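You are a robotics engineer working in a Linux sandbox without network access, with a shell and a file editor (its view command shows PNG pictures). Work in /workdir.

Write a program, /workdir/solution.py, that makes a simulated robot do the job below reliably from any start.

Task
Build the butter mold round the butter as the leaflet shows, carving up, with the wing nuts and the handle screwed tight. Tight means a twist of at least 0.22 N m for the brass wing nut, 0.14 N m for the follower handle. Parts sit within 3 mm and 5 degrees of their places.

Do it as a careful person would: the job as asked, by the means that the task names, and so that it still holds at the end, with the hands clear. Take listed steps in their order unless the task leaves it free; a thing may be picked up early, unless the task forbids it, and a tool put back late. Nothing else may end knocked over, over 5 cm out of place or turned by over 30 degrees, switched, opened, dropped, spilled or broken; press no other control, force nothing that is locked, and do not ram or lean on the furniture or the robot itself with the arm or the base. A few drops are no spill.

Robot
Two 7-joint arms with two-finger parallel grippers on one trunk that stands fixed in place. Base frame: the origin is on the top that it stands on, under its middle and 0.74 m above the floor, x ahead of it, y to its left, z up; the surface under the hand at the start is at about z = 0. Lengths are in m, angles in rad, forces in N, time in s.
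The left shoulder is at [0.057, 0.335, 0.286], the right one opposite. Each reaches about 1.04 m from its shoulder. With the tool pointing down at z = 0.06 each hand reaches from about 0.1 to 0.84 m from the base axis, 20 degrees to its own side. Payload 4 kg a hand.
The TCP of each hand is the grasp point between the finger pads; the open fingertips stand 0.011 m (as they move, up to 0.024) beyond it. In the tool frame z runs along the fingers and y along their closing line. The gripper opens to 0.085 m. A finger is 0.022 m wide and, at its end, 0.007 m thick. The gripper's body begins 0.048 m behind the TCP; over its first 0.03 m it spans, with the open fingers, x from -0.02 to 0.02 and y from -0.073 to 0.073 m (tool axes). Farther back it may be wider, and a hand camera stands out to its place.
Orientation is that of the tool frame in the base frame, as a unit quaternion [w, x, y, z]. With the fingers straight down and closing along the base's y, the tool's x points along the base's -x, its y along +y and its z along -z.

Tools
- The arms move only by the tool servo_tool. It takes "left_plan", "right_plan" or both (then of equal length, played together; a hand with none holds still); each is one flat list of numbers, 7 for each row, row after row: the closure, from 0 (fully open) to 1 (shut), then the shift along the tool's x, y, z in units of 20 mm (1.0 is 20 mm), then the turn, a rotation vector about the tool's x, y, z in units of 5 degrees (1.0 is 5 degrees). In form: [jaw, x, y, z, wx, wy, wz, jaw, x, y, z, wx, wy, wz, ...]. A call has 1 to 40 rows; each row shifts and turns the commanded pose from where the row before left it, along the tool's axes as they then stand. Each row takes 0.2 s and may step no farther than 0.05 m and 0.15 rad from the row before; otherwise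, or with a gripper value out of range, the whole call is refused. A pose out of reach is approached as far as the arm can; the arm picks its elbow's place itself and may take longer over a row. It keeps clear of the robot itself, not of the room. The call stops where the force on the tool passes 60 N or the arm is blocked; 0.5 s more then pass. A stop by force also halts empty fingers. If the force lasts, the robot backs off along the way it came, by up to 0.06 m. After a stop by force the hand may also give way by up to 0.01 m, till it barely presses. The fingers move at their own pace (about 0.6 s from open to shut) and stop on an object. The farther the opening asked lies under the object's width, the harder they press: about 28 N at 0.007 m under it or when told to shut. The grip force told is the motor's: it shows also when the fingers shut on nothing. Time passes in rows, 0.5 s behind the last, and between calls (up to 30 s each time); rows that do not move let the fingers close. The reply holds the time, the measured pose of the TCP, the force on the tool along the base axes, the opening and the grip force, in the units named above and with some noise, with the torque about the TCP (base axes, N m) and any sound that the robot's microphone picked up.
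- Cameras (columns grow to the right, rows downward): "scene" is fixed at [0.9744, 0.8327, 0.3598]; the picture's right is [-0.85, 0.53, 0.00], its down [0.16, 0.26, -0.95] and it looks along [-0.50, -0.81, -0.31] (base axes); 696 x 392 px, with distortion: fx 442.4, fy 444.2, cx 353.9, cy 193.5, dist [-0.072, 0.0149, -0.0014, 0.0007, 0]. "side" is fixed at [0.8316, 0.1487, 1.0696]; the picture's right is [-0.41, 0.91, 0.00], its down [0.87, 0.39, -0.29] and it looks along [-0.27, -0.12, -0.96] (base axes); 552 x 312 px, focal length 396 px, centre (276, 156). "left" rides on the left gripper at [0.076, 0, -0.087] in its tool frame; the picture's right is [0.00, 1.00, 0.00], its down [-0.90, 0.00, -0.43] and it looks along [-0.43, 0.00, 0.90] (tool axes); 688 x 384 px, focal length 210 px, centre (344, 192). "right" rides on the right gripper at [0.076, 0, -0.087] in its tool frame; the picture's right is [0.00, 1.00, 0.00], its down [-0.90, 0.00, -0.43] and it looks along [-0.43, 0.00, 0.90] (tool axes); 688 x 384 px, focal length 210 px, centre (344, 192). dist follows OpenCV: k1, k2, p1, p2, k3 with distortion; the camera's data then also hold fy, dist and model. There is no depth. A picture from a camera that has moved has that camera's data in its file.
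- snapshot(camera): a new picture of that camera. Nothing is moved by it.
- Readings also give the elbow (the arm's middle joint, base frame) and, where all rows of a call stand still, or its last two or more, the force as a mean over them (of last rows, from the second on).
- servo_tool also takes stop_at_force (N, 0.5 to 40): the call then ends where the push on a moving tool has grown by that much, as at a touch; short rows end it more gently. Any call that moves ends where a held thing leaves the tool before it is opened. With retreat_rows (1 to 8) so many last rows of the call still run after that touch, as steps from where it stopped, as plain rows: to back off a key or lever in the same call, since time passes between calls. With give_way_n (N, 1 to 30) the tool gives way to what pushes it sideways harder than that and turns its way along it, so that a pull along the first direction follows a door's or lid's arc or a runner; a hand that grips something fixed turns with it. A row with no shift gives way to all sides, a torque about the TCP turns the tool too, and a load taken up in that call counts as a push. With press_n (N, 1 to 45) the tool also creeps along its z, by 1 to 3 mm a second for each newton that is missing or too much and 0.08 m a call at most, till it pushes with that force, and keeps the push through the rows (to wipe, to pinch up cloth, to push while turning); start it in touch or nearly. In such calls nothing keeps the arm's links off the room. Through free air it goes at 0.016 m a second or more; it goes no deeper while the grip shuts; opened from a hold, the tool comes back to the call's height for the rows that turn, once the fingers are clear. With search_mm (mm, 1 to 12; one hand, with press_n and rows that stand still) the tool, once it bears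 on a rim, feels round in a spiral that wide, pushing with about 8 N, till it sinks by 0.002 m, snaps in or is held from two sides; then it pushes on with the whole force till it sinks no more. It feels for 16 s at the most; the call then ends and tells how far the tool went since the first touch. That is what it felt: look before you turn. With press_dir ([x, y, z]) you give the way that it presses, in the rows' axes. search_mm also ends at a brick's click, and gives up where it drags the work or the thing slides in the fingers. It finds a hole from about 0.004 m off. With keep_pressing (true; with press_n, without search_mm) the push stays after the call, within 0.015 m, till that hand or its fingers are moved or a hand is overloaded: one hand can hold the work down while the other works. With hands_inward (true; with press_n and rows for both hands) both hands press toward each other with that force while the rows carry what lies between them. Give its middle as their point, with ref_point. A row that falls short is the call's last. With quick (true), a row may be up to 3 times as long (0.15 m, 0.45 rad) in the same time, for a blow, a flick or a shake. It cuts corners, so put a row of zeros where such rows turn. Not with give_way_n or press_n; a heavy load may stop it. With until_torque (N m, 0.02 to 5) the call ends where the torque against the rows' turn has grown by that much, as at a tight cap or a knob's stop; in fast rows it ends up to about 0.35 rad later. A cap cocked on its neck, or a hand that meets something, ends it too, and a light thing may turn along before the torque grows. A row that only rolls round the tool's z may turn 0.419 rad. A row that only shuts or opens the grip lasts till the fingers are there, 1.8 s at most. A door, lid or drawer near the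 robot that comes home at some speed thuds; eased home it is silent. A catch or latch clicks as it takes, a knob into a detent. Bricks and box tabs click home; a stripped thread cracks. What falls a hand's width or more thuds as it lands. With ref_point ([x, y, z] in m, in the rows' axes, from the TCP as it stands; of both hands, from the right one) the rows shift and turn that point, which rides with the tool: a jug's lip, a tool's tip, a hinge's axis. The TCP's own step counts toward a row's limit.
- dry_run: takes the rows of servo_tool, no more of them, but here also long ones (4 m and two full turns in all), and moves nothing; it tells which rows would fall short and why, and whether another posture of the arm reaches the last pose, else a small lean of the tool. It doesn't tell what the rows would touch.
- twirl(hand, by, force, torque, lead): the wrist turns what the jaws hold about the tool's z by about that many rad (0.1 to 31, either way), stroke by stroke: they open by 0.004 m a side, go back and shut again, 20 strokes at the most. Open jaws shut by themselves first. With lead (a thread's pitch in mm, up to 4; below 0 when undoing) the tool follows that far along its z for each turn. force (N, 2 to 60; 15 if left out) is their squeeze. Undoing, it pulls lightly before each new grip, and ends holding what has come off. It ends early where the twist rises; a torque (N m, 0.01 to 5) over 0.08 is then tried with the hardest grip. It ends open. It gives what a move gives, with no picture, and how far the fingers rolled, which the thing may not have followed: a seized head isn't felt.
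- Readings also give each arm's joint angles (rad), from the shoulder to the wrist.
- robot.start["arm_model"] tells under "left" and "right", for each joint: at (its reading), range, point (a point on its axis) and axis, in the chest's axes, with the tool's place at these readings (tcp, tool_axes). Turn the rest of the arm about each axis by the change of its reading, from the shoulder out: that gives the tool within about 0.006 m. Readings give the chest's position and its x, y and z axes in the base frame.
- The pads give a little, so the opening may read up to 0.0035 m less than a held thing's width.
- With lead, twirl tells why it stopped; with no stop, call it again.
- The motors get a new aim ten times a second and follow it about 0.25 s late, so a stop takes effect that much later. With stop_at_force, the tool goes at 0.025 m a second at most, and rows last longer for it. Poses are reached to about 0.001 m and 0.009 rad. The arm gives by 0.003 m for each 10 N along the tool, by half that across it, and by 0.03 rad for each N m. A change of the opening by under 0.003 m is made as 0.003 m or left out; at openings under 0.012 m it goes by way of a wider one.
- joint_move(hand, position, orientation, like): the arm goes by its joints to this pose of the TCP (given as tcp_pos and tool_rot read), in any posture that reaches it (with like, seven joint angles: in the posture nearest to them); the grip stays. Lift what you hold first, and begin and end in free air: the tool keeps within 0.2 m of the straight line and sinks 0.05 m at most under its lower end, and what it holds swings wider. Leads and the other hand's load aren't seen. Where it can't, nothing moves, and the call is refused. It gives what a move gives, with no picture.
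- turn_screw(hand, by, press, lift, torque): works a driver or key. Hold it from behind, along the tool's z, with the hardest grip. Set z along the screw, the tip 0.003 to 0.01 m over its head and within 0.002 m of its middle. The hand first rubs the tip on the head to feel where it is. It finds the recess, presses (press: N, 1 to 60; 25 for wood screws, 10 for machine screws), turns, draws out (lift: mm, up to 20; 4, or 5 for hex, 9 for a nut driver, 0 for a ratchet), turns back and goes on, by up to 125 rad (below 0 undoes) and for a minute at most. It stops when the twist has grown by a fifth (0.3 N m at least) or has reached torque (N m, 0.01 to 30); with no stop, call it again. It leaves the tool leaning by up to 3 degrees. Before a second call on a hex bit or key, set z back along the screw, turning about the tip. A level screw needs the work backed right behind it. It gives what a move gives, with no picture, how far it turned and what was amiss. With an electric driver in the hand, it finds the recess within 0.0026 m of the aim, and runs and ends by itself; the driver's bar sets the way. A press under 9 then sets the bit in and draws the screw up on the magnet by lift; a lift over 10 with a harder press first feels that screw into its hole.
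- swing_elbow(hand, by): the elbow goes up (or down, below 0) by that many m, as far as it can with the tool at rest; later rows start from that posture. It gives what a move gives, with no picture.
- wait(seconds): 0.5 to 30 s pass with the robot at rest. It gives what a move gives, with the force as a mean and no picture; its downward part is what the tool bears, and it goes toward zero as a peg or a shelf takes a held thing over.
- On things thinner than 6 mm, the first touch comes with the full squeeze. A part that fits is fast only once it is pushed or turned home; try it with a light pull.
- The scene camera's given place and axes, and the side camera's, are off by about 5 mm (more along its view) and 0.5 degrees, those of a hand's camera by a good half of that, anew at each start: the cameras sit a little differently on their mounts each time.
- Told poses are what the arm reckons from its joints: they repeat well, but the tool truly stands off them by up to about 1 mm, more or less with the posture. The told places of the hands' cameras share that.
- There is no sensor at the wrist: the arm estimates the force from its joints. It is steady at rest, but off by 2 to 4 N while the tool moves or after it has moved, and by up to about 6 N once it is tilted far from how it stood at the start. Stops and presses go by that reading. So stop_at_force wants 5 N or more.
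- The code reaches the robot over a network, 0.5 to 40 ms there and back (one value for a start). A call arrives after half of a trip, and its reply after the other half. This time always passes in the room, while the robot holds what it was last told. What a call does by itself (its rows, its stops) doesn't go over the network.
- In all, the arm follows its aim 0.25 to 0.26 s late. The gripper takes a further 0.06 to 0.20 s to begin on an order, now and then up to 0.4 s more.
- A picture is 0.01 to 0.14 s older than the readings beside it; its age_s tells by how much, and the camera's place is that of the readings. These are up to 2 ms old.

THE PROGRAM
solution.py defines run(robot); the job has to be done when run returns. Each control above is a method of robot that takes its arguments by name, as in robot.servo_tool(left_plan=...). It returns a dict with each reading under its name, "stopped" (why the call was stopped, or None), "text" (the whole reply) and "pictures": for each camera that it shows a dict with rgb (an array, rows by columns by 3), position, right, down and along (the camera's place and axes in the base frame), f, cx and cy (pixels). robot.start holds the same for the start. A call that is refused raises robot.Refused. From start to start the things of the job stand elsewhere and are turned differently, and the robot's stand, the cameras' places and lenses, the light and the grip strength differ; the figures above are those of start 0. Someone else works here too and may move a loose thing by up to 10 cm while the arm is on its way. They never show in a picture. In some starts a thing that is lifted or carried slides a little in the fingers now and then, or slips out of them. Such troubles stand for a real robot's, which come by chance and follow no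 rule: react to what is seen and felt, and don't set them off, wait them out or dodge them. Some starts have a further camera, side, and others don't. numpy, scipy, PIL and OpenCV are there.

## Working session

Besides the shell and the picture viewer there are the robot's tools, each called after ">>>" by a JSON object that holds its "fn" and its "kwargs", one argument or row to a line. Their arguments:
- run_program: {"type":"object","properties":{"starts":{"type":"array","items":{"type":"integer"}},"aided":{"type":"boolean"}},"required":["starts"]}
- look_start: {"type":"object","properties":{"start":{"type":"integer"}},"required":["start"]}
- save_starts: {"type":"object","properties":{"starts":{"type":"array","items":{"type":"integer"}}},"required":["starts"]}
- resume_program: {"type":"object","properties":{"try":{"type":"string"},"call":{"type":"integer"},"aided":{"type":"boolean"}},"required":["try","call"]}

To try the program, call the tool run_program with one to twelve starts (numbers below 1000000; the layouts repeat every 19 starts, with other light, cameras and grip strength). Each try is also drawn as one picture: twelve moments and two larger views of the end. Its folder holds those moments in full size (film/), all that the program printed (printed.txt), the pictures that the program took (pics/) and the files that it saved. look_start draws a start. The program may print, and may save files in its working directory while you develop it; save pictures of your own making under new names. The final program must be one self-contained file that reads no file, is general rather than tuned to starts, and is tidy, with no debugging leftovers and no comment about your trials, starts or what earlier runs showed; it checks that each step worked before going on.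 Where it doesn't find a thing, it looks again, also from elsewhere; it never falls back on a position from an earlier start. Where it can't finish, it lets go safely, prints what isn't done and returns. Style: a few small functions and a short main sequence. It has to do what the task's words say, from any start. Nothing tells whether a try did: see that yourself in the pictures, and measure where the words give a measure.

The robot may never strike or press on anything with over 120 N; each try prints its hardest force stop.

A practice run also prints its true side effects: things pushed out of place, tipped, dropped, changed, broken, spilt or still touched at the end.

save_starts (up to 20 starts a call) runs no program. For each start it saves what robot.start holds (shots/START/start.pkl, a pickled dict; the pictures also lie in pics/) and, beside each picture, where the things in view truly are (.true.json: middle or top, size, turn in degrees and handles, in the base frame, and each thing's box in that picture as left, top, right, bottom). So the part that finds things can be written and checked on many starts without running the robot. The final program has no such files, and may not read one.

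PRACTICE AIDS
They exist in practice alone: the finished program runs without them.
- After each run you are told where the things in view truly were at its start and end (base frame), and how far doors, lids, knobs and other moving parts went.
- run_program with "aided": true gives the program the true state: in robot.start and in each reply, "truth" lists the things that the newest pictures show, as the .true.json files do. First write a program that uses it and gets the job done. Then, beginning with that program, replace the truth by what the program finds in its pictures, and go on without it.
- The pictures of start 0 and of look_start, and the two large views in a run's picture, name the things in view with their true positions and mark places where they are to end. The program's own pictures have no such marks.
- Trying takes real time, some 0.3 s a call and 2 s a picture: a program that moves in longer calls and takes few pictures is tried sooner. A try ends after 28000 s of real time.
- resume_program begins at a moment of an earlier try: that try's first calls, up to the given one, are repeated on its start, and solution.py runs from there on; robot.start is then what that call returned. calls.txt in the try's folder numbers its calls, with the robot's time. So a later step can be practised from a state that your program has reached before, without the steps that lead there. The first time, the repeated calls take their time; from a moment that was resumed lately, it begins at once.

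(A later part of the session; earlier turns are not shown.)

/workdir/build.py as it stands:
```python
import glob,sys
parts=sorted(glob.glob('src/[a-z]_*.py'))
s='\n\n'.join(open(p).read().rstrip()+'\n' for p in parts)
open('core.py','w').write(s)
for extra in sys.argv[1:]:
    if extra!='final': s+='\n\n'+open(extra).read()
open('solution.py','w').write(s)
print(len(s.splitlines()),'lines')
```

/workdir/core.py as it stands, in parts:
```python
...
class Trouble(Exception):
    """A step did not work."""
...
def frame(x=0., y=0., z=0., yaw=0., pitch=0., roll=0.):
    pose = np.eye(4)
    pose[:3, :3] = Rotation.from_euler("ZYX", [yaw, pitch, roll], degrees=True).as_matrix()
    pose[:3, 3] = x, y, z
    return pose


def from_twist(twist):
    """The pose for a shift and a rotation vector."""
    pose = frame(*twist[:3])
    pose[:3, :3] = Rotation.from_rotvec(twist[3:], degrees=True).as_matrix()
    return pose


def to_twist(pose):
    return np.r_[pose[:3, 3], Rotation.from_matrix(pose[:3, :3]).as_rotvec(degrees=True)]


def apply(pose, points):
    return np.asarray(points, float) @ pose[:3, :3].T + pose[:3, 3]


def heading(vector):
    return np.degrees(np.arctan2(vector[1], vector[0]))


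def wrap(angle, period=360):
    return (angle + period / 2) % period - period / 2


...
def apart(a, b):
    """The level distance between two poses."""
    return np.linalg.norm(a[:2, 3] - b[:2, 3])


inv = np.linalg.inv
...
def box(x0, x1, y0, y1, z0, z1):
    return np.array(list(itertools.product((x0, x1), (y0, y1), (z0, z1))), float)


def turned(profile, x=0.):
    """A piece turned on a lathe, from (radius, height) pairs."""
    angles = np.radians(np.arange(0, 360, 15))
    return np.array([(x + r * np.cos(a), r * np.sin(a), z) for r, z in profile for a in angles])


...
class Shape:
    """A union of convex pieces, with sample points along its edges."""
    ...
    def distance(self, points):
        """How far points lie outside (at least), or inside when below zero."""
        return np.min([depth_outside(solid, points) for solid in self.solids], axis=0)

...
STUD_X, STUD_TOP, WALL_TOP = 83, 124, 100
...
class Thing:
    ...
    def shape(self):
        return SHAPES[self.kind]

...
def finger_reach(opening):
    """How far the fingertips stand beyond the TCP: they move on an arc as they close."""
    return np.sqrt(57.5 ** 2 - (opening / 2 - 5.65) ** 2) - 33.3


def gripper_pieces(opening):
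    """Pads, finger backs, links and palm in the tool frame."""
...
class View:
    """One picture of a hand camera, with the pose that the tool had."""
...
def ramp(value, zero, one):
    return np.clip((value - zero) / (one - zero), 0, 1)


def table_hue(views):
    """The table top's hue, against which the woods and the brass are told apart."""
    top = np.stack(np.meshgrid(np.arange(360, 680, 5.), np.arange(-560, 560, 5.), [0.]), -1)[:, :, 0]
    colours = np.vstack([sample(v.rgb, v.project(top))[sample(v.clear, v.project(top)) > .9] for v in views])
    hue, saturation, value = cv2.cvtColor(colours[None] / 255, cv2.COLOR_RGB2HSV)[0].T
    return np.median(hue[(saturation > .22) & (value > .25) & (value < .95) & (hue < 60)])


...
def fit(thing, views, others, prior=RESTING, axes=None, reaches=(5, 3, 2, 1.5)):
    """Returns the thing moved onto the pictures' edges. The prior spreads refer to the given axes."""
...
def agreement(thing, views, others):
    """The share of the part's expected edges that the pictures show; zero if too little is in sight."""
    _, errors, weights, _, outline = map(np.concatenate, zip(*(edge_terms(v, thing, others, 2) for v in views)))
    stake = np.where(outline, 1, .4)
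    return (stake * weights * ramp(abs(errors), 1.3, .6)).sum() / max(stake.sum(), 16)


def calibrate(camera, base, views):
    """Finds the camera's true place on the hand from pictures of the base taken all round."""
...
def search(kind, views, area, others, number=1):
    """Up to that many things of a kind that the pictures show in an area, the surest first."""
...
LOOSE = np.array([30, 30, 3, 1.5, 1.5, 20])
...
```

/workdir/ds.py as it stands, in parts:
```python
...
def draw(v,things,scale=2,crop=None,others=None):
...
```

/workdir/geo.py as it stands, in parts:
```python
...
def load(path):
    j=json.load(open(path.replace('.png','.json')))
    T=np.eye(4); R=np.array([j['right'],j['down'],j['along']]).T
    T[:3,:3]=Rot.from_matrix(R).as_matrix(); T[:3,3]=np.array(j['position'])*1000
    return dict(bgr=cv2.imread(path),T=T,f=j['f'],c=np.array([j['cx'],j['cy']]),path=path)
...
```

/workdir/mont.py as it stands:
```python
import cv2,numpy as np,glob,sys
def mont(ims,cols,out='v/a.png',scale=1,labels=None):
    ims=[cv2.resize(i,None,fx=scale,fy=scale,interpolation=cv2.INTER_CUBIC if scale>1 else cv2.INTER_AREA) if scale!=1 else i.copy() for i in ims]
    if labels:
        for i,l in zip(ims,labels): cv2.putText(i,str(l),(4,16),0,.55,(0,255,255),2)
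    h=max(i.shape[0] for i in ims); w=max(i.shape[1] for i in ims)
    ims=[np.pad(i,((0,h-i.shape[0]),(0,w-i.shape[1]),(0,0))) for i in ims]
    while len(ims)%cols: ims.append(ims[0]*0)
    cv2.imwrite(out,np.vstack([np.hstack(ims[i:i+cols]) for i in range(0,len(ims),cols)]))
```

```bash
cd /workdir; cat > src/c_arm.py <<'E'
# ---------------------------------------------------------------- arms

DOWN = np.diag([-1., 1, -1, 1])
TOUCH = 6


def tool_at(x, y, z, yaw=0., tilt=0.):
    """A tool pose with the fingers down and the camera toward the yaw's -x; a tilt above zero lowers the camera."""
    return frame(x, y, z, yaw, -tilt) @ DOWN


def tool_numbers(pose):
    return np.r_[pose[:3, 3], Rotation.from_matrix((pose @ DOWN)[:3, :3]).as_euler("ZYX", degrees=True)]


def raised(pose, height):
    return frame(z=height) @ pose


def camera_pose(picture):
    pose = frame(*picture["position"] * 1000)
    pose[:3, :3] = Rotation.from_matrix(np.transpose([picture[axis] for axis in ("right", "down", "along")])).as_matrix()
    return pose


@functools.cache
def hand_shape(opening):
    """The gripper with its camera and the wrist."""
    camera = apply(frame(76, 0, -87, pitch=-25.5), box(-22, 22, -22, 22, -26, 2))
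    return Shape([*gripper_pieces(opening), camera, turned([(47, -105), (47, -300)]), box(0, 75, -45, 45, -190, -150)], spacing=4)


class Arm:
    """One arm with its gripper and camera."""

    def __init__(self, robot, side):
        self.robot, self.side, self.sign = robot, side, 1 if side == "left" else -1
        self.reading = robot.start
        self.aim, self.jaw = self.tool, 0.
        self.mount = self.told_mount = inv(self.tool) @ camera_pose(robot.start["pictures"][side])
        self.table_hue = None
        self.held = self.grip = None

    def call(self, control, **arguments):
        self.reading = getattr(self.robot, control)(**arguments)

    def read(self, name):
        return np.array(self.reading[f"{self.side}_{name}"], float)

    @property
    def tool(self):
        pose = frame(*self.read("tcp_pos") * 1000)
        pose[:3, :3] = Rotation.from_quat(np.roll(self.read("tool_rot"), -1)).as_matrix()
        return pose

    @property
    def opening(self):
        return float(self.read("grip_width")) * 1000

    def outward(self, pose):
        """The direction from the shoulder to a pose."""
        return heading(pose[:2, 3] - (57, 335 * self.sign))

    def wrist_angle(self, pose):
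        """About how far the last joint stands from the middle of its range at a pose."""
        return wrap(tool_numbers(pose)[3] - self.outward(pose) - 170 * self.sign)

    def path(self, goals):
        """Poses a row apart through the goals, turning the way that the last joint allows."""
        poses, last = [], self.aim
        wrist = -self.sign * np.degrees(self.read("joint angles")[6])
        for goal in goals:
            start = tool_numbers(last)
            change = tool_numbers(goal) - start
            change[3] = wrap(change[3])
            wrist += change[3] - wrap(self.outward(goal) - self.outward(last))
            if abs(wrist) > 180 and abs(change[3]) > 15:
                change[3], wrist = change[3] + wrap(wrist) - wrist, wrap(wrist)
            count = int(max(np.linalg.norm(change[:3]) / 40, np.linalg.norm(change[3:]) / 7.5)) + 1
            poses += [frame(*start + change * (i + 1) / count) @ DOWN for i in range(count)]
            last = goal
        return poses

    def rows(self, poses):
        steps = [to_twist(inv(a) @ b) / (20, 20, 20, 5, 5, 5) for a, b in zip([self.aim] + poses, poses)]
        return {f"{self.side}_plan": [float(number) for step in steps for number in (self.jaw, *step)]}

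    def play(self, poses, **options):
        """Runs through the poses; false if the arm was stopped on the way."""
        for first in range(0, len(poses), 40):
            part = poses[first:first + 40]
            self.call("servo_tool", **self.rows(part), **options)
            miss = to_twist(inv(part[-1]) @ self.tool)
            if self.reading["stopped"] or np.linalg.norm(miss[:3]) > 6 or np.linalg.norm(miss[3:]) > 3:
                self.aim = self.tool
                return False
            self.aim = part[-1]
        return True

    def move(self, *goals):
        if not self.play(self.path(goals)):
            raise Trouble(f"the {self.side} arm was held up")

    def feel_to(self, *goals, force=TOUCH):
        """Moves till it touches something; returns how far above the goal it ended."""
        self.play(self.path(goals), stop_at_force=force)
        return self.tool[2, 3] - goals[-1][2, 3]

    def set_opening(self, opening):
        """The fingers go to this opening with the next move."""
        self.jaw = float(np.clip(1 - opening / 85.3, 0, 1))

    def work_fingers(self, opening):
        self.set_opening(opening)
        self.play([self.aim] * 3)

    def lowest(self, pose):
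        """How far the hand, and what it holds, hang below the TCP at a pose."""
        points = np.vstack(hand_shape(0).pieces + ([apply(self.grip, self.held.shape.points)] if self.held else []))
        return -(points @ pose[2, :3]).min()

    def travel(self, goal, height):
        """Goes up, over and down, passing with everything above a height."""
        level = height + max(self.lowest(self.aim), self.lowest(goal))
        over = [raised(pose, max(0, level - pose[2, 3])) for pose in (self.aim, goal)]
        self.move(*over, goal)

    def settle(self, goal, point):
        """Comes down on a goal till the point, which rides with the tool, stands true: tiny steps stick."""
        aim = goal
        for _ in range(4):
            self.feel_to(raised(aim, 6), aim)
            miss = to_twist(inv(frame(*point)) @ self.tool @ inv(goal) @ frame(*point))
            if np.linalg.norm(miss[:2]) < .3 and abs(miss[5]) < .15:
                break
            aim = frame(*point) @ frame(*-miss[:2], yaw=-miss[5]) @ inv(frame(*point)) @ aim

    def look(self):
        self.call("wait", seconds=.5)
        picture = self.robot.snapshot(camera=self.side)["pictures"][self.side]
        tool = self.tool
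        tool[:3, :3] = (camera_pose(picture) @ inv(self.told_mount))[:3, :3]
        if self.held:
            self.held.pose = tool @ self.grip
        return View(picture, tool, self.opening, self)

    def facing(self, point, distance, yaw, tilt):
        """The tool pose from which the camera looks straight at a point."""
        eye = tool_at(0, 0, 0, yaw, tilt) @ self.told_mount
        return tool_at(*(point - apply(eye, (0, 0, distance))), yaw, tilt)
E
cat > src/d_bench.py <<'E'
# ---------------------------------------------------------------- knowing where things are

PARTS = {"plate": 1, "butter": 1, "side board": 2, "end board": 2, "yoke": 2, "wing nut": 2, "follower": 1, "handle": 1}
TABLE = (300, 730, -600, 600)
HELD = np.array([3, .5, 3, .2, 3, .3])
PLACED = np.array([2, 2, 1, .5, .5, 2])


class Bench:
    """The arms, the loose things and the mold as far as it is built."""

    def __init__(self, robot):
        self.arms = [Arm(robot, "left"), Arm(robot, "right")]
        self.loose, self.mold = [], []

    @property
    def things(self):
        return self.mold + self.loose

    @property
    def base(self):
        return self.mold[0]

    @property
    def headroom(self):
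        """The height above which the hands may travel."""
        return 15 + max([STUD_TOP] + [apply(t.pose, t.shape.points)[:, 2].max() for t in self.mold])

    def built(self, kind):
        return [thing for thing in self.mold if thing.kind == kind]

    def take_turn(self, arm):
        """Sends the other arm to its own side."""
        other = self.arms[arm is self.arms[0]]
        rest = tool_at(480, 450 * other.sign, 250, 180 - 40 * other.sign)
        if apart(other.aim, rest) > 5:
            other.travel(rest, self.headroom)

    def look_from(self, arm, pose):
        self.take_turn(arm)
        arm.travel(pose, self.headroom)
        return arm.look()

    def survey(self, arm):
        """Pictures of the arm's half of the table."""
        spots = [(430, 400), (580, 400), (580, 150), (430, 150)]
        return [self.look_from(arm, tool_at(x - 60, y * arm.sign, 210, 180, -10)) for x, y in spots]

    def circle(self, arm, point, distance, count):
        """Pictures of a point from several sides."""
        middle = arm.outward(frame(*point)) + 170 * arm.sign
        return [self.look_from(arm, arm.facing(point, distance, middle + turn, (-20, 12)[i % 2]))
                for i, turn in enumerate(np.linspace(-120, 120, count))]

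    def take_stock(self):
        """Finds the base, calibrates both cameras on it, then finds the other things."""
        surveys = [self.survey(arm) for arm in self.arms]
        for arm, views in zip(self.arms, surveys):
            arm.table_hue = table_hue(views)
        self.mold = search("base", surveys[0][2:] + surveys[1][2:], (330, 700, -250, 250), [])
        if not self.mold:
            raise Trouble("the base is not to be seen")
        for arm in self.arms[::-1]:
            calibrate(arm, self.base, self.circle(arm, apply(self.base.pose, (0, 0, 30)), 255, 4))
        for kind, number in {"tray": 2, **PARTS}.items():
            self.loose += search(kind, surveys[0] + surveys[1], TABLE, self.things, number)

    def refit_mold(self, view):
        """Follows the base, which slides easily, with all that is on it."""
        moved = fit(self.base, [view], self.things, np.array([30, 30, 1, .05, .05, 20]))
        shift = moved.pose @ inv(self.base.pose)
        for thing in self.mold:
            thing.pose = shift @ thing.pose

    def refit_held(self, arm, view):
        axes = view.tool @ frame(z=finger_reach(arm.opening) - 5)
        arm.held.pose = fit(arm.held, [view], self.things, HELD, axes).pose
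        arm.grip = inv(view.tool) @ arm.held.pose

    def clearance(self, pose, opening, ignore):
        """The gap between the hand at a pose and the table or anything known on it."""
        hand = hand_shape(round(opening))
        points = apply(pose, hand.points)
        gaps = [points[:, 2].min() + 2]
        for thing in self.things:
            if thing is not ignore and apart(thing.pose, pose) < 400:
                gaps.append(thing.shape.distance(apply(inv(thing.pose), points)).min())
                gaps.append(hand.distance(apply(inv(pose) @ thing.pose, thing.shape.points)).min())
        return min(gaps)
E
cat > src/e_steps.py <<'E'
# ---------------------------------------------------------------- picking and placing

class Grip:
    """A way to hold a part: the tool's pose in the part's frame and the width between the pads."""

    def __init__(self, width, tip_height, yaw=0., x=0., tilt=0.):
        self.width, self.open = width, min(width + 12, 85)
        self.pose = tool_at(x, 0, tip_height, yaw, tilt) @ frame(z=-finger_reach(width))


def grips(kind):
    """The ways to hold an upright part from above, the better ones first."""
    width, tip_height, yaw, offsets = {
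        "plate": (56, 3, 0, (25, -25, 35, -35)),
        "butter": (51.5, 30, 0, (0, 12, -12, 24, -24)),
        "side board": (12, 73, 0, (0,)),
        "end board": (65, 58, 90, (0,)),
        "yoke": (18, 19, 0, (0,)),
        "wing nut": (4, 11, 0, (0,)),
        "follower": (56, 8, 0, (0,)),
        "handle": (32, 31, 0, (0,)),
    }[kind]
    return [Grip(width, tip_height, yaw + turn, x) for x in offsets for turn in (0, 180)]


def ease(bench, arm, thing, pose, grip):
    """How well the hand has room round the part at a pose, and the wrist room to turn."""
    tool = pose @ grip.pose
    room = min(bench.clearance(tool, opening, thing) for opening in (grip.width, grip.open))
    return min(room, 4) - ramp(abs(arm.wrist_angle(tool)), 90, 180)


def both_ways(thing, seat):
    return [seat] if thing.kind == "side board" else [seat, seat @ frame(yaw=180)]


def pick(bench, arm, thing, grip):
    """Looks at the part on the way down, takes it and lifts it."""
    arm.set_opening(85)
    views = [bench.look_from(arm, raised(thing.pose @ grip.pose, 130))]
    thing.pose = fit(thing, views, bench.things, LOOSE).pose
    arm.set_opening(grip.open)
    arm.move(raised(thing.pose @ grip.pose, 45))
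    views.append(arm.look())
    thing.pose = fit(thing, views, bench.things, LOOSE).pose
    log("pick", thing.kind, to_twist(thing.pose), agreement(thing, views[:1], bench.things), agreement(thing, views[1:], bench.things))
    tool = thing.pose @ grip.pose
    if arm.feel_to(raised(tool, 35), tool) > 2.5:
        raise Trouble(f"the fingers met something at the {thing.kind}")
    arm.work_fingers(grip.width - 8)
    if abs(arm.opening - grip.width + 1) > 4:
        raise Trouble(f"the fingers did not close on the {thing.kind}")
    slip = to_twist(inv(arm.tool) @ thing.pose @ grip.pose) * (1, 0, 1, 0, 1, 0)
    arm.held, arm.grip = thing, from_twist(slip) @ inv(grip.pose)
    arm.move(raised(arm.aim, 40))


def line_up(bench, arm, seat_of, height):
    """Hovers with the held part that high over its seat and measures both in one picture."""
    arm.travel(raised(seat_of(), height) @ inv(arm.grip), bench.headroom)
    view = arm.look()
    before, was = arm.grip, bench.base.pose
    bench.refit_mold(view)
    bench.refit_held(arm, view)
    log("line up", to_twist(arm.grip @ inv(before)), to_twist(inv(was) @ bench.base.pose), agreement(arm.held, [view], bench.things), agreement(bench.base, [view], bench.things))


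def insert(bench, arm, seat_of, entry, release=0.):
    """Lowers the held part from the height at which it enters its seat to that at which it is let go."""
    line_up(bench, arm, seat_of, entry + 12)
    tool = seat_of() @ inv(arm.grip)
    arm.settle(raised(tool, entry + 3), apply(seat_of(), (0, 0, entry + 3)))
    gap = arm.feel_to(arm.aim @ frame(z=entry + 4 - release))
    log("gap", gap)
    if gap > 3:
        arm.play([arm.aim] * 2, press_n=8, search_mm=3)
        arm.aim = arm.tool
        log("searched", to_twist(inv(tool) @ arm.tool))


def let_go(bench, arm, grip, seat):
    arm.work_fingers(grip.open)
    thing, arm.held = arm.held, None
    arm.move(raised(arm.aim, 60))
    thing.pose = seat
    bench.loose.remove(thing)
    bench.mold.append(thing)
    view = arm.look()
    bench.refit_mold(view)
    seat = thing.pose
    thing.pose = fit(thing, [view], bench.things, PLACED).pose
    log("placed", thing.kind, to_twist(inv(seat) @ thing.pose), agreement(thing, [view], bench.things))


def put(bench, kind, seat, entry, release=0.):
    thing = next(t for t in bench.loose if t.kind == kind)
    arm = bench.arms[int(thing.pose[1, 3] < bench.base.pose[1, 3])]
    options = [(grip, way) for grip in grips(kind) for way in both_ways(thing, seat)]
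    scores = [ease(bench, arm, thing, thing.pose, grip) + ease(bench, arm, thing, raised(bench.base.pose @ way, release), grip) - .01 * i
              for i, (grip, way) in enumerate(options)]
    log("options", np.array(scores))
    grip, way = options[np.argmax(scores)]
    pick(bench, arm, thing, grip)
    insert(bench, arm, lambda: bench.base.pose @ way, entry, release)
    let_go(bench, arm, grip, bench.base.pose @ way)


STEPS = [
    lambda bench: bench.take_stock(),
    lambda bench: put(bench, "plate", frame(z=30), 7),
    lambda bench: put(bench, "butter", frame(z=42), 0),
    lambda bench: put(bench, "side board", frame(0, -35, 16), 14, 7.5),
    lambda bench: put(bench, "side board", frame(0, 35, 16, 180), 14, 7.5),
    lambda bench: put(bench, "end board", frame(66.7, 0, 30, 90), 70, 14),
    lambda bench: put(bench, "end board", frame(-66.7, 0, 30, 90), 70, 14),
    lambda bench: put(bench, "yoke", frame(STUD_X, 0, 84, 90), 24),
    lambda bench: put(bench, "yoke", frame(-STUD_X, 0, 84, 90), 24),
]
E
cat > dev.py <<'E'
# ---------------------------------------------------------------- DEV ONLY
import pickle, base64, traceback, zlib
np.set_printoptions(precision=2, suppress=True, linewidth=220)
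_N = [0]; _VIEWS = []; _B = [None]
def log(*a):
    with open("log.txt", "a") as f:
        print(_N[0], *[round(float(x), 2) if isinstance(x, (float, np.floating)) else x for x in a], file=f)
class _Robot:
    def __init__(s, r): s.r = r; s.start = r.start; s.Refused = r.Refused
    def __getattr__(s, name):
        def f(**k):
            out = getattr(s.r, name)(**k); _N[0] += 1
            side = k.get("hand") or ("left" if "left_plan" in k else "right" if "right_plan" in k else None)
            with open("calls.log", "a") as fh:
                print(_N[0], name, {a: (len(b) // 7 if "plan" in a else b) for a, b in k.items()}, file=fh, end=" ")
                if side and side + "_tcp_pos" in out:
                    print("p", np.array(out[side + "_tcp_pos"]) * 1000, "F", out[side + "_force"], "T", out[side + "_torque"], "w", round(out[side + "_grip_width"] * 1000, 1), out[side + "_finger_force"],
                          "q7", out[side + "_joint angles"][6], "STOP " + str(out["stopped"]) if out["stopped"] else "", file=fh, end="")
                print(file=fh)
            with open("texts.log", "a") as fh: print("==", _N[0], name, "\n", out.get("text"), file=fh)
            return out
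        return f
def _state(b):
    return dict(n=_N[0], arms=[{k: v for k, v in vars(a).items() if k not in ("robot", "reading", "held")} | {"held": b.things.index(a.held) if a.held else None} for a in b.arms],
                loose=[dict(vars(t)) for t in b.loose], mold=[dict(vars(t)) for t in b.mold], rest={k: v for k, v in vars(b).items() if k not in ("arms", "loose", "mold")})
def _thing(d):
    t = Thing(d["kind"], d["pose"]); vars(t).update(d); return t
def _restore(b, st):
    b.loose, b.mold = [list(map(_thing, st[k])) for k in ("loose", "mold")]; vars(b).update(st["rest"]); _N[0] = st["n"]
    for a, d in zip(b.arms, st["arms"]):
        vars(a).update(d); a.held = None if d["held"] is None else b.things[d["held"]]
_look = Arm.look
def _logged_look(self):
    v = _look(self)
    pic = dict(v.picture); pic["rgb"] = cv2.imencode(".png", pic["rgb"])[1]
    with open("views.pkl", "ab") as f: pickle.dump(dict(n=_N[0], side=self.side, picture=pic, tool=v.tool, opening=self.opening, state=_state(_B[0])), f)
    return v
Arm.look = _logged_look
RESUME = None
def run(robot):
    robot = _Robot(robot)
    if "pictures" not in robot.start or "left" not in robot.start["pictures"] or RESUME:
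        robot.start = dict(robot.start); robot.start["pictures"] = {s: dict(position=np.zeros(3), right=[1, 0, 0], down=[0, 1, 0], along=[0, 0, 1]) for s in ("left", "right")}
        if "left_tcp_pos" not in robot.start: robot.start.update({k: v for k, v in robot.r.wait(seconds=.5).items() if k != "pictures"}); extra = 1
        else: extra = 0
    bench = _B[0] = Bench(robot); first = 0
    if RESUME:
        first, st = pickle.loads(zlib.decompress(base64.b64decode(RESUME))); _restore(bench, st); _N[0] += extra
    try:
        for i in range(first, min(len(STEPS), LAST)):
            log("STEP", i); pickle.dump((i, _state(bench)), open(f"state{i}.pkl", "wb"))
            STEPS[i](bench)
        log("STEP", i + 1); pickle.dump((i + 1, _state(bench)), open(f"state{i + 1}.pkl", "wb"))
    except Exception as e:
        log(traceback.format_exc()); print("FAILED", repr(e))
LAST = 99
E
cat > mk.py <<'E'
"""mk.py [run step] [LAST=n] [extra.py]: dev build; with run+step embeds that state for resume_program."""
import sys,subprocess,base64,zlib,pickle
args=sys.argv[1:];extra=[a for a in args if a.endswith('.py')];sets=[a for a in args if '=' in a];pos=[a for a in args if a not in extra+sets]
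subprocess.run([sys.executable,'build.py','dev.py']+extra)
with open('solution.py','a') as f:
    for s in sets: f.write('\n'+s+'\n')
    if pos:
        raw=open(f'runs/{pos[0]}/state{pos[1]}.pkl','rb').read()
        f.write('\nRESUME=%r\n'%base64.b64encode(zlib.compress(raw)));print('resume at call',pickle.loads(raw)[1]['n'])
import py_compile;py_compile.compile('solution.py',doraise=True)
E
python mk.py; python -c "
import core;print(len(core.hand_shape(20).points))"
```

```text
917 lines
1992
```

>>> {"fn": "run_program", "kwargs": {
  "starts": [1]
}}

```text
start 1: the program ran to its end; ended at 342 s after 220 calls; force stops 0; side effects: none; picture: runs/008_start1/film.png
truly, at the start (base frame, m): mold base middle [0.49, -0.017, 0.062], turned 179.0 degrees; carved plate middle [0.385, 0.175, 0.018], turned 90.0 degrees; butter block middle [0.568, -0.346, 0.03], turned 90.0 degrees; side board middle [0.368, -0.348, 0.046], turned 90.0 degrees; end board middle [0.483, -0.407, 0.039], turned 90.0 degrees; yoke middle [0.425, 0.282, 0.02], turned 90.0 degrees; side board middle [0.423, -0.347, 0.046], turned 90.0 degrees; end board middle [0.483, -0.287, 0.039], turned 90.0 degrees; yoke middle [0.442, 0.367, 0.018], turned -161.0 degrees; follower board middle [0.48, 0.175, 0.025], turned 90.0 degrees; brass wing nut middle [0.58, 0.145, 0.014], turned 90.0 degrees; brass wing nut middle [0.548, 0.235, 0.012], turned 144.0 degrees; follower handle middle [0.604, 0.394, 0.015], turned 19.0 degrees; enamel tray middle [0.485, 0.23, 0.008], turned 90.0 degrees; butter mold leaflet middle [0.194, -0.041, 0.133], turned 91.0 degrees; enamel tray middle [0.478, -0.347, 0.01], turned 90.0 degrees
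truly, at the end (base frame, m): mold base middle [0.49, -0.017, 0.062], turned 179.0 degrees; carved plate middle [0.49, -0.017, 0.036], turned 179.0 degrees; butter block middle [0.492, -0.016, 0.068], turned -1.0 degrees; side board middle [0.492, 0.018, 0.058], turned 179.0 degrees; end board middle [0.557, -0.019, 0.065], turned 88.0 degrees; yoke middle [0.574, -0.02, 0.1], turned -1.0 degrees; side board middle [0.49, -0.052, 0.058], turned -1.0 degrees; end board middle [0.424, -0.019, 0.065], turned 90.0 degrees; yoke middle [0.407, -0.016, 0.1], turned 179.0 degrees; follower board middle [0.48, 0.175, 0.025], turned 90.0 degrees; brass wing nut middle [0.58, 0.145, 0.014], turned 90.0 degrees; brass wing nut middle [0.546, 0.236, 0.011], turned 144.0 degrees; follower handle middle [0.604, 0.394, 0.015], turned 19.0 degrees; butter mold leaflet middle [0.194, -0.041, 0.133], turned 91.0 degrees; enamel tray middle [0.478, -0.347, 0.01], turned 90.0 degrees; enamel tray middle [0.485, 0.23, 0.008], turned 90.0 degrees
```

```bash
cd /workdir; cat runs/008_start1/log.txt | cut -c1-200; grep -n "STOP\|search" runs/008_start1/calls.log | cut -c1-220
```

```text
0 STEP 0
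51 STEP 1
51 options [6.69 7.17 6.79 6.33 6.69 7.13 6.68 6.18 6.6  7.09 6.73 6.28 6.61 7.05 6.58 6.08]
57 pick plate [385.06 174.78  12.44  -0.09  -0.16  90.15] 1.0 0.99
63 line up [-0.27  0.27  0.07 -0.02  0.18 -0.05] [-0.29  0.44  0.3   0.01 -0.    0.24] 0.93 0.96
68 gap 1.34
72 placed plate [ 0.43 -0.51  0.32 -0.04  0.02  0.22] 0.99
72 STEP 2
72 options [7.44 7.9  7.98 7.5  7.38 7.84 7.94 7.47 7.38 7.83 7.9  7.41 7.27 7.75 7.86 7.4  7.33 7.77 7.82 7.32]
79 pick butter [ 568.76 -346.72    2.68    1.12   -1.74   90.43] 0.75 0.84
85 line up [ 0.07  1.57 -0.26  0.04 -0.82  0.23] [-0.44  0.4  -0.12  0.01 -0.01 -0.13] 0.59 0.93
89 gap 0.62
93 placed butter [1.53 2.02 0.37 0.02 0.04 0.47] 0.67
93 STEP 3
93 options [6.11 6.69]
99 pick side board [ 423.23 -346.76    4.93    0.37   -0.33   90.43] 0.83 0.9
105 line up [-0.84  0.12 -0.65  0.04  1.53 -0.3 ] [ 0.04 -0.17  0.35  0.   -0.02 -0.01] 0.72 0.87
110 gap 2.81
114 placed side board [ 1.42  0.46  0.19  0.17 -0.03  0.29] 0.83
114 STEP 4
114 options [6.6  6.24]
120 pick side board [ 365.71 -348.98    5.79    0.66    2.36   90.3 ] 0.88 0.79
126 line up [-0.21  0.03  0.86 -0.    0.08 -0.1 ] [-0.19  0.82 -0.13 -0.    0.   -0.11] 0.68 0.91
131 gap 7.03
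132 searched [-4.37  1.21 -4.24  0.11  0.9  -0.3 ]
136 placed side board [-0.49  0.53  0.24  0.01  0.02  0.28] 0.71
136 STEP 5
136 options [5.91 5.39 4.38 4.88]
142 pick end board [ 489.21 -409.49    5.2    -4.68   -2.08   90.78] 0.85 0.71
148 line up [ 0.17 -0.09  0.25  0.06 -1.65 -0.08] [ 0.54 -0.21  0.29  0.    0.    0.07] 0.54 0.73
153 gap -0.94
157 placed end board [ 0.15 -0.26 -0.24  0.31  0.01 -0.21] 0.76
157 STEP 6
157 options [5.95 5.52 4.69 5.1 ]
163 pick end board [ 488.13 -283.79    4.44   -1.15   -5.52   89.23] 0.79 0.68
169 line up [ 0.36  0.06 -0.06 -0.04 -1.03  0.04] [5.52 0.79 0.28 0.   0.   0.1 ] 0.45 0.84
174 gap 36.97
175 searched [ -1.09  -0.93 -44.21  -1.43   0.53   1.27]
179 placed end board [-1.02  3.44  0.51 -0.13 -0.09  1.39] 0.72
179 STEP 7
179 options [6.62 6.13 6.92 7.38]
186 pick yoke [425.42 281.92   4.46   0.66  -0.53   0.14] 0.92 0.92
192 line up [ 0.13  0.25  3.89  0.01  0.2  -0.05] [-4.6   0.25 -0.28 -0.   -0.    0.04] 0.77 0.75
195 gap 1.66
199 placed yoke [ 0.21  0.7  -0.22  0.01  0.01  0.11] 0.92
199 STEP 8
199 options [6.64 6.03 5.76 6.34]
205 pick yoke [442.02 366.18   2.81  -2.9    2.15 108.57] 0.97 0.96
211 line up [ 0.27  0.22  0.83  0.01 -0.61 -0.13] [-0.43 -0.08  0.25  0.01 -0.    0.22] 0.81 0.85
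216 gap 0.65
220 placed yoke [-0.51  0.34 -0.4   0.01  0.01  0.55] 0.81
220 STEP 9
89:89 servo_tool {'right_plan': 1, 'stop_at_force': 6} p [490.1 -15.2  91. ] F [-1.2, 0.4, -2.9] T [-0.15, -0.23, 0.02] w 48.6 22.2 q7 -0.826 STOP stopped in row 1 (right hand): the force on the tool changed by as much a
131:131 servo_tool {'right_plan': 1, 'stop_at_force': 6} p [490.   18.7 128.4] F [-3.3, 0.4, 0.7] T [-0.1, -0.48, 0.15] w 11.9 24.0 q7 -0.897 STOP stopped in row 1 (right hand): the force on the tool changed by as much a
132:132 servo_tool {'right_plan': 2, 'press_n': 8, 'search_mm': 3} p [486.8  17.1 119.1] F [-1.5, 0.8, 0.8] T [-0.11, -0.14, 0.13] w 11.9 24.0 q7 -0.902 STOP stopped in row 2 (right hand): it sank and bears again, or is 
174:174 servo_tool {'right_plan': 2, 'stop_at_force': 6} p [428.3 -15.  157.2] F [-3.5, 0.6, 1.7] T [-0.14, -0.55, 0.14] w 64.8 35.5 q7 -0.97 STOP stopped in row 1 (right hand): the force on the tool changed by as much a
175:175 servo_tool {'right_plan': 2, 'press_n': 8, 'search_mm': 3} p [427.2 -14.4 151.4] F [-3.1, 0.5, -1.2] T [-0.18, -0.47, 0.15] w 64.8 36.6 q7 -1.005 STOP stopped in row 2 (right hand): it sank and bears again, or is
195:195 servo_tool {'left_plan': 1, 'stop_at_force': 6} p [574.1 -21.  131.2] F [-1.1, 0.4, 1.3] T [-0.07, -0.28, 0.07] w 17.8 27.7 q7 0.806 STOP stopped in row 1 (left hand): the force on the tool changed by as much as 
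```

View /workdir/runs/008_start1/film.png

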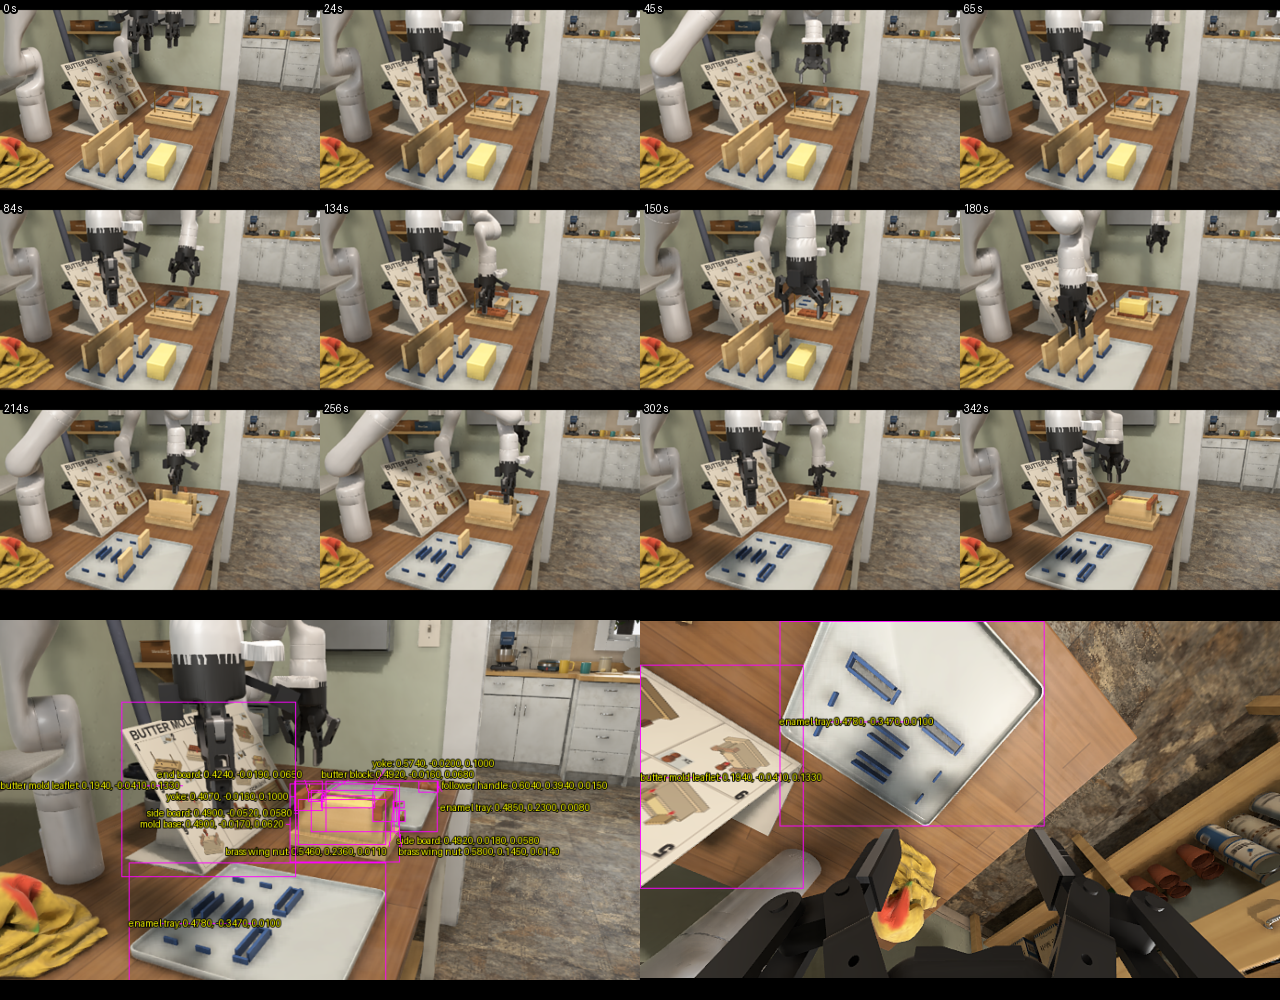

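```bash
cd /workdir
cat > exp.py <<'E'
def spin(arm, degrees, sink=0, **options):
    n = int(abs(degrees) / 23) + 1
    ok = arm.play([arm.aim @ frame(z=sink * (i + 1) / n, yaw=degrees * (i + 1) / n) for i in range(n)], **options)
    return ok
def nut_exp(bench):
    thing = [t for t in bench.loose if t.kind == "wing nut" and t.upright][0]
    arm = bench.arms[0]
    grip = max(grips("wing nut"), key=lambda g: ease(bench, arm, thing, thing.pose, g))
    pick(bench, arm, thing, grip)
    def seat_of():
        p = bench.base.pose @ frame(-STUD_X, 0, 116)
        tool = tool_at(*p[:3, 3], arm.outward(p) + 170 + 90)
        return frame(*p[:3, 3], yaw=heading((tool @ inv(grip.pose))[:, 0]))
    line_up(bench, arm, seat_of, 8 + 12)
    tool = seat_of() @ inv(arm.grip)
    arm.settle(raised(tool, 11), apply(seat_of(), (0, 0, 11)))
    log("gap", arm.feel_to(arm.aim @ frame(z=11)), tool[:3, 3])
    arm.look()
    for i in range(22):
        ok = spin(arm, 180, press_n=5, until_torque=.12)
        arm.aim = raised(arm.aim, arm.tool[2, 3] - arm.aim[2, 3])
        log("stroke", i, ok, arm.tool[:3, 3] - tool[:3, 3], arm.read("force"), arm.read("torque"), arm.opening, arm.read("joint angles")[6], arm.reading["stopped"])
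        if not ok: break
        if i == 0:
            arm.look()
        arm.work_fingers(55)
        arm.held = None
        if i in (0, 3, 8): arm.look()
        spin(arm, -180)
        arm.work_fingers(0)
    arm.call("wait", seconds=1); log(arm.read("force"), arm.read("torque"))
    arm.look()
STEPS.append(nut_exp)
E
python mk.py 008_start1 9 exp.py
```

```text
952 lines
resume at call 220
```

>>> {"fn": "resume_program", "kwargs": {
  "try": "008_start1",
  "call": 219
}}

```text
start 1: the program ran to its end; ended at 372 s after 23 calls; force stops 0; side effects: mold nut is still touched; picture: runs/009_start1/film.png
truly, at the start (base frame, m): mold base middle [0.49, -0.017, 0.062], turned 179.0 degrees; carved plate middle [0.385, 0.175, 0.018], turned 90.0 degrees; butter block middle [0.568, -0.346, 0.03], turned 90.0 degrees; side board middle [0.368, -0.348, 0.046], turned 90.0 degrees; end board middle [0.483, -0.407, 0.039], turned 90.0 degrees; yoke middle [0.425, 0.282, 0.02], turned 90.0 degrees; side board middle [0.423, -0.347, 0.046], turned 90.0 degrees; end board middle [0.483, -0.287, 0.039], turned 90.0 degrees; yoke middle [0.442, 0.367, 0.018], turned -161.0 degrees; follower board middle [0.48, 0.175, 0.025], turned 90.0 degrees; brass wing nut middle [0.58, 0.145, 0.014], turned 90.0 degrees; brass wing nut middle [0.548, 0.235, 0.012], turned 144.0 degrees; follower handle middle [0.604, 0.394, 0.015], turned 19.0 degrees; enamel tray middle [0.485, 0.23, 0.008], turned 90.0 degrees; butter mold leaflet middle [0.194, -0.041, 0.133], turned 91.0 degrees; enamel tray middle [0.478, -0.347, 0.01], turned 90.0 degrees
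truly, at the end (base frame, m): mold base middle [0.491, -0.017, 0.062], turned 179.0 degrees; carved plate middle [0.491, -0.016, 0.036], turned 179.0 degrees; butter block middle [0.493, -0.015, 0.068], turned -2.0 degrees; side board middle [0.493, 0.018, 0.058], turned 179.0 degrees; end board middle [0.558, -0.018, 0.065], turned 89.0 degrees; yoke middle [0.575, -0.02, 0.1], turned -2.0 degrees; side board middle [0.491, -0.052, 0.058], turned -1.0 degrees; end board middle [0.425, -0.017, 0.065], turned 89.0 degrees; yoke middle [0.409, -0.015, 0.1], turned 176.0 degrees; follower board middle [0.48, 0.175, 0.025], turned 90.0 degrees; brass wing nut middle [0.408, -0.015, 0.131], turned 107.0 degrees; brass wing nut middle [0.546, 0.236, 0.011], turned 144.0 degrees; follower handle middle [0.604, 0.394, 0.015], turned 19.0 degrees; butter mold leaflet middle [0.194, -0.041, 0.133], turned 91.0 degrees; enamel tray middle [0.478, -0.347, 0.01], turned 90.0 degrees; enamel tray middle [0.485, 0.23, 0.008], turned 90.0 degrees
```

```bash
cd /workdir; cat runs/009_start1/log.txt | cut -c1-330; tail -12 runs/009_start1/calls.log | cut -c1-260; tail -3 runs/009_start1/calls.txt; head -3 runs/009_start1/calls.txt; grep -A22 "^== 23[89] servo" runs/009_start1/texts.log | cut -c1-400 | head -50
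```

```text
220 STEP 9
226 pick wing nut [579.86 145.34   2.87   0.17   0.23  89.11] 0.82 0.84
232 line up [-0.29  0.1  -0.19 -0.   -0.08  0.01] [ 1.53  0.48  0.47  0.    0.   -0.12] 0.23 0.93
237 gap 4.22 [407.74 -15.61 152.48]
240 stroke 0 False [-0.24  1.81  3.92] [-1.1  1.3  0.8] [-0.16 -0.2   0.03] 3.8 0.25 stopped in row 6 (left hand): the torque grew by the amount asked; the commanded pose is now the measured one
241 [-1.3  1.1  0.7] [-0.15 -0.23  0.03]
243 STEP 10
232 snapshot {'camera': 'left'} 
233 servo_tool {'left_plan': 2, 'stop_at_force': 6} p [407.4 -14.5 164. ] F [-1.7, 1.1, -0.5] T [-0.16, -0.2, 0.07] w 3.8 33.8 q7 -1.351 
234 servo_tool {'left_plan': 2, 'stop_at_force': 6} p [407.9 -15.9 163.8] F [0.2, 1.1, -0.7] T [-0.21, -0.09, 0.04] w 3.8 33.2 q7 -1.351 
235 servo_tool {'left_plan': 2, 'stop_at_force': 6} p [407.9 -15.9 164.2] F [-0.1, 0.1, 0.3] T [0.05, -0.06, 0.09] w 3.8 33.2 q7 -1.351 
236 servo_tool {'left_plan': 2, 'stop_at_force': 6} p [407.6 -15.1 164.2] F [-0.7, 0.1, -0.5] T [0.04, -0.23, 0.04] w 3.8 33.5 q7 -1.351 
237 servo_tool {'left_plan': 1, 'stop_at_force': 6} p [406.6 -14.8 156.7] F [-0.7, 1.6, -0.4] T [-0.3, -0.09, 0.07] w 3.8 33.5 q7 -1.36 STOP stopped in row 1 (left hand): the force on the tool changed by as much as was asked; the commanded pose now lies on the
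238 wait {'seconds': 0.5} 
239 snapshot {'camera': 'left'} 
240 servo_tool {'left_plan': 8, 'press_n': 5, 'until_torque': 0.12} p [407.5 -13.8 156.4] F [-1.1, 1.3, 0.8] T [-0.16, -0.2, 0.03] w 3.8 33.2 q7 0.246 STOP stopped in row 6 (left hand): the torque grew by the amount asked; the commanded pose is now the measure
241 wait {'seconds': 1} 
242 wait {'seconds': 0.5} 
243 snapshot {'camera': 'left'} 
240 370.4 s wait
241 371.5 s wait
242 371.5 s snapshot
1 4.8 s servo_tool
2 10.7 s servo_tool
3 11.8 s wait
```

```bash
cd /workdir; grep -A14 "^== 240 servo" runs/009_start1/texts.log | cut -c1-500; cat > dv.py <<'E'
import pickle,cv2,numpy as np
from core import *
from mont import mont
from ds import draw
np.set_printoptions(precision=2,suppress=True,linewidth=200)
class Cam: pass
def thing(d):
    t=Thing(d['kind'],d['pose']);vars(t).update(d);return t
def views(run):
    out={}
    with open(f'runs/{run}/views.pkl','rb') as f:
        while True:
            try: e=pickle.load(f)
            except EOFError: break
            st=e['state'];c=Cam();vars(c).update(st['arms'][e['side']=='right'])
            pic=e['picture'];pic['rgb']=cv2.imdecode(pic['rgb'],1)
            v=View(pic,e['tool'],e['opening'],c);v.mold=[thing(d) for d in st['mold']];v.loose=[thing(d) for d in st['loose']];v.things=v.mold+v.loose
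            v.held=None if c.held is None else v.things[c.held];v.side=e['side'];v.n=e['n'];v.opening=e['opening'];out[e['n']]=v
    return out
def raw(v,scale=1,box=None):
    im=v.picture['rgb'][...,::-1]
    if box: im=im[box[1]:box[3],box[0]:box[2]]
    return cv2.resize(im,None,fx=scale,fy=scale,interpolation=cv2.INTER_CUBIC)
E
python - <<'E'
from dv import *
V=views('009_start1');print(list(V))
mont([raw(V[n],3,(240,150,450,330)) for n in (232,239,243)]+[draw(V[232],[V[232].held],3)[450:990,720:1350]],2)
E
```

```text
== 240 servo_tool 
 t: 368.9
left_tcp_pos: [0.4075, -0.0138, 0.1564]
left_tool_rot: [-0.003, 0.803, -0.596, -0.001]
left_force: [-1.1, 1.3, 0.8]
left_torque: [-0.16, -0.2, 0.03]
left_grip_width: 0.0038
left_finger_force: 33.2
left_joint angles: [0.511, 0.618, -0.433, 1.573, 0.295, 1.021, 0.246]
left_elbow: [0.274, 0.2172, 0.6301]
right_tcp_pos: [0.4775, -0.4495, 0.2503]
right_tool_rot: [0.0, 0.941, 0.338, -0.001]
right_force: [-4.8, -0.9, 0.9]
right_torque: [0.07, -0.68, -0.03]
right_grip_width: 0.0763
[223, 226, 232, 239, 243]
```

View /workdir/v/a.png

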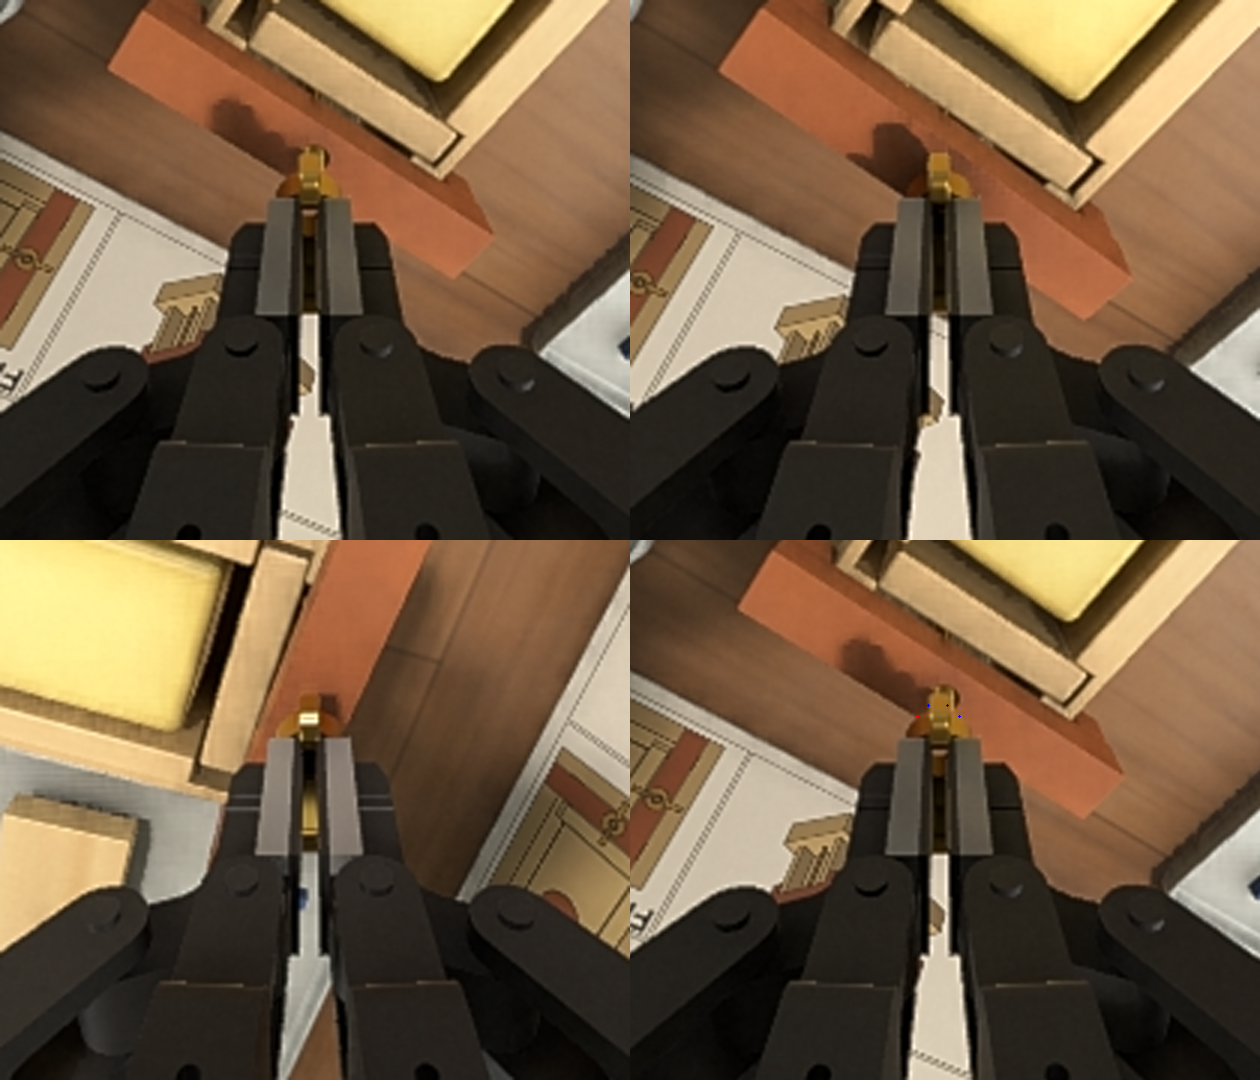

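```bash
cd /workdir; python - <<'E'
s=open('exp.py').read()
a=s.index('    arm.settle(');b=s.index('    arm.call("wait", seconds=1)')
s=s[:a]+'''    for t in (.2, .12, .06):
        a0 = arm.aim
        ok = spin(arm, 180, until_torque=t); log("air", t, ok, arm.read("torque"), arm.read("joint angles")[6]); arm.move(a0); log("air back", arm.read("torque"))
    arm.settle(raised(tool, 11), apply(seat_of(), (0, 0, 11)))
    axis = arm.aim
    log("gap", arm.feel_to(arm.aim @ frame(z=11)), tool[:3, 3])
    for i in range(22):
        for part in range(3):
            ok = spin(arm, 60, press_n=4, until_torque=.3)
            arm.aim = raised(arm.aim, arm.tool[2, 3] - arm.aim[2, 3])
            log("stroke", i, ok, arm.tool[:3, 3] - tool[:3, 3], arm.read("force"), arm.read("torque"), arm.opening, arm.read("joint angles")[6], arm.reading["stopped"])
            if not ok: break
        if not ok: break
        arm.work_fingers(55)
        arm.held = None
        if i in (0, 3, 8): arm.look()
        spin(arm, -180)
        arm.work_fingers(0)
        log("   regrip", arm.tool[:3, 3] - tool[:3, 3], arm.read("force"), arm.read("torque"), arm.opening)
'''+s[b:]
open('exp.py','w').write(s)
E
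python mk.py 008_start1 9 exp.py
```

```text
956 lines
resume at call 220
```

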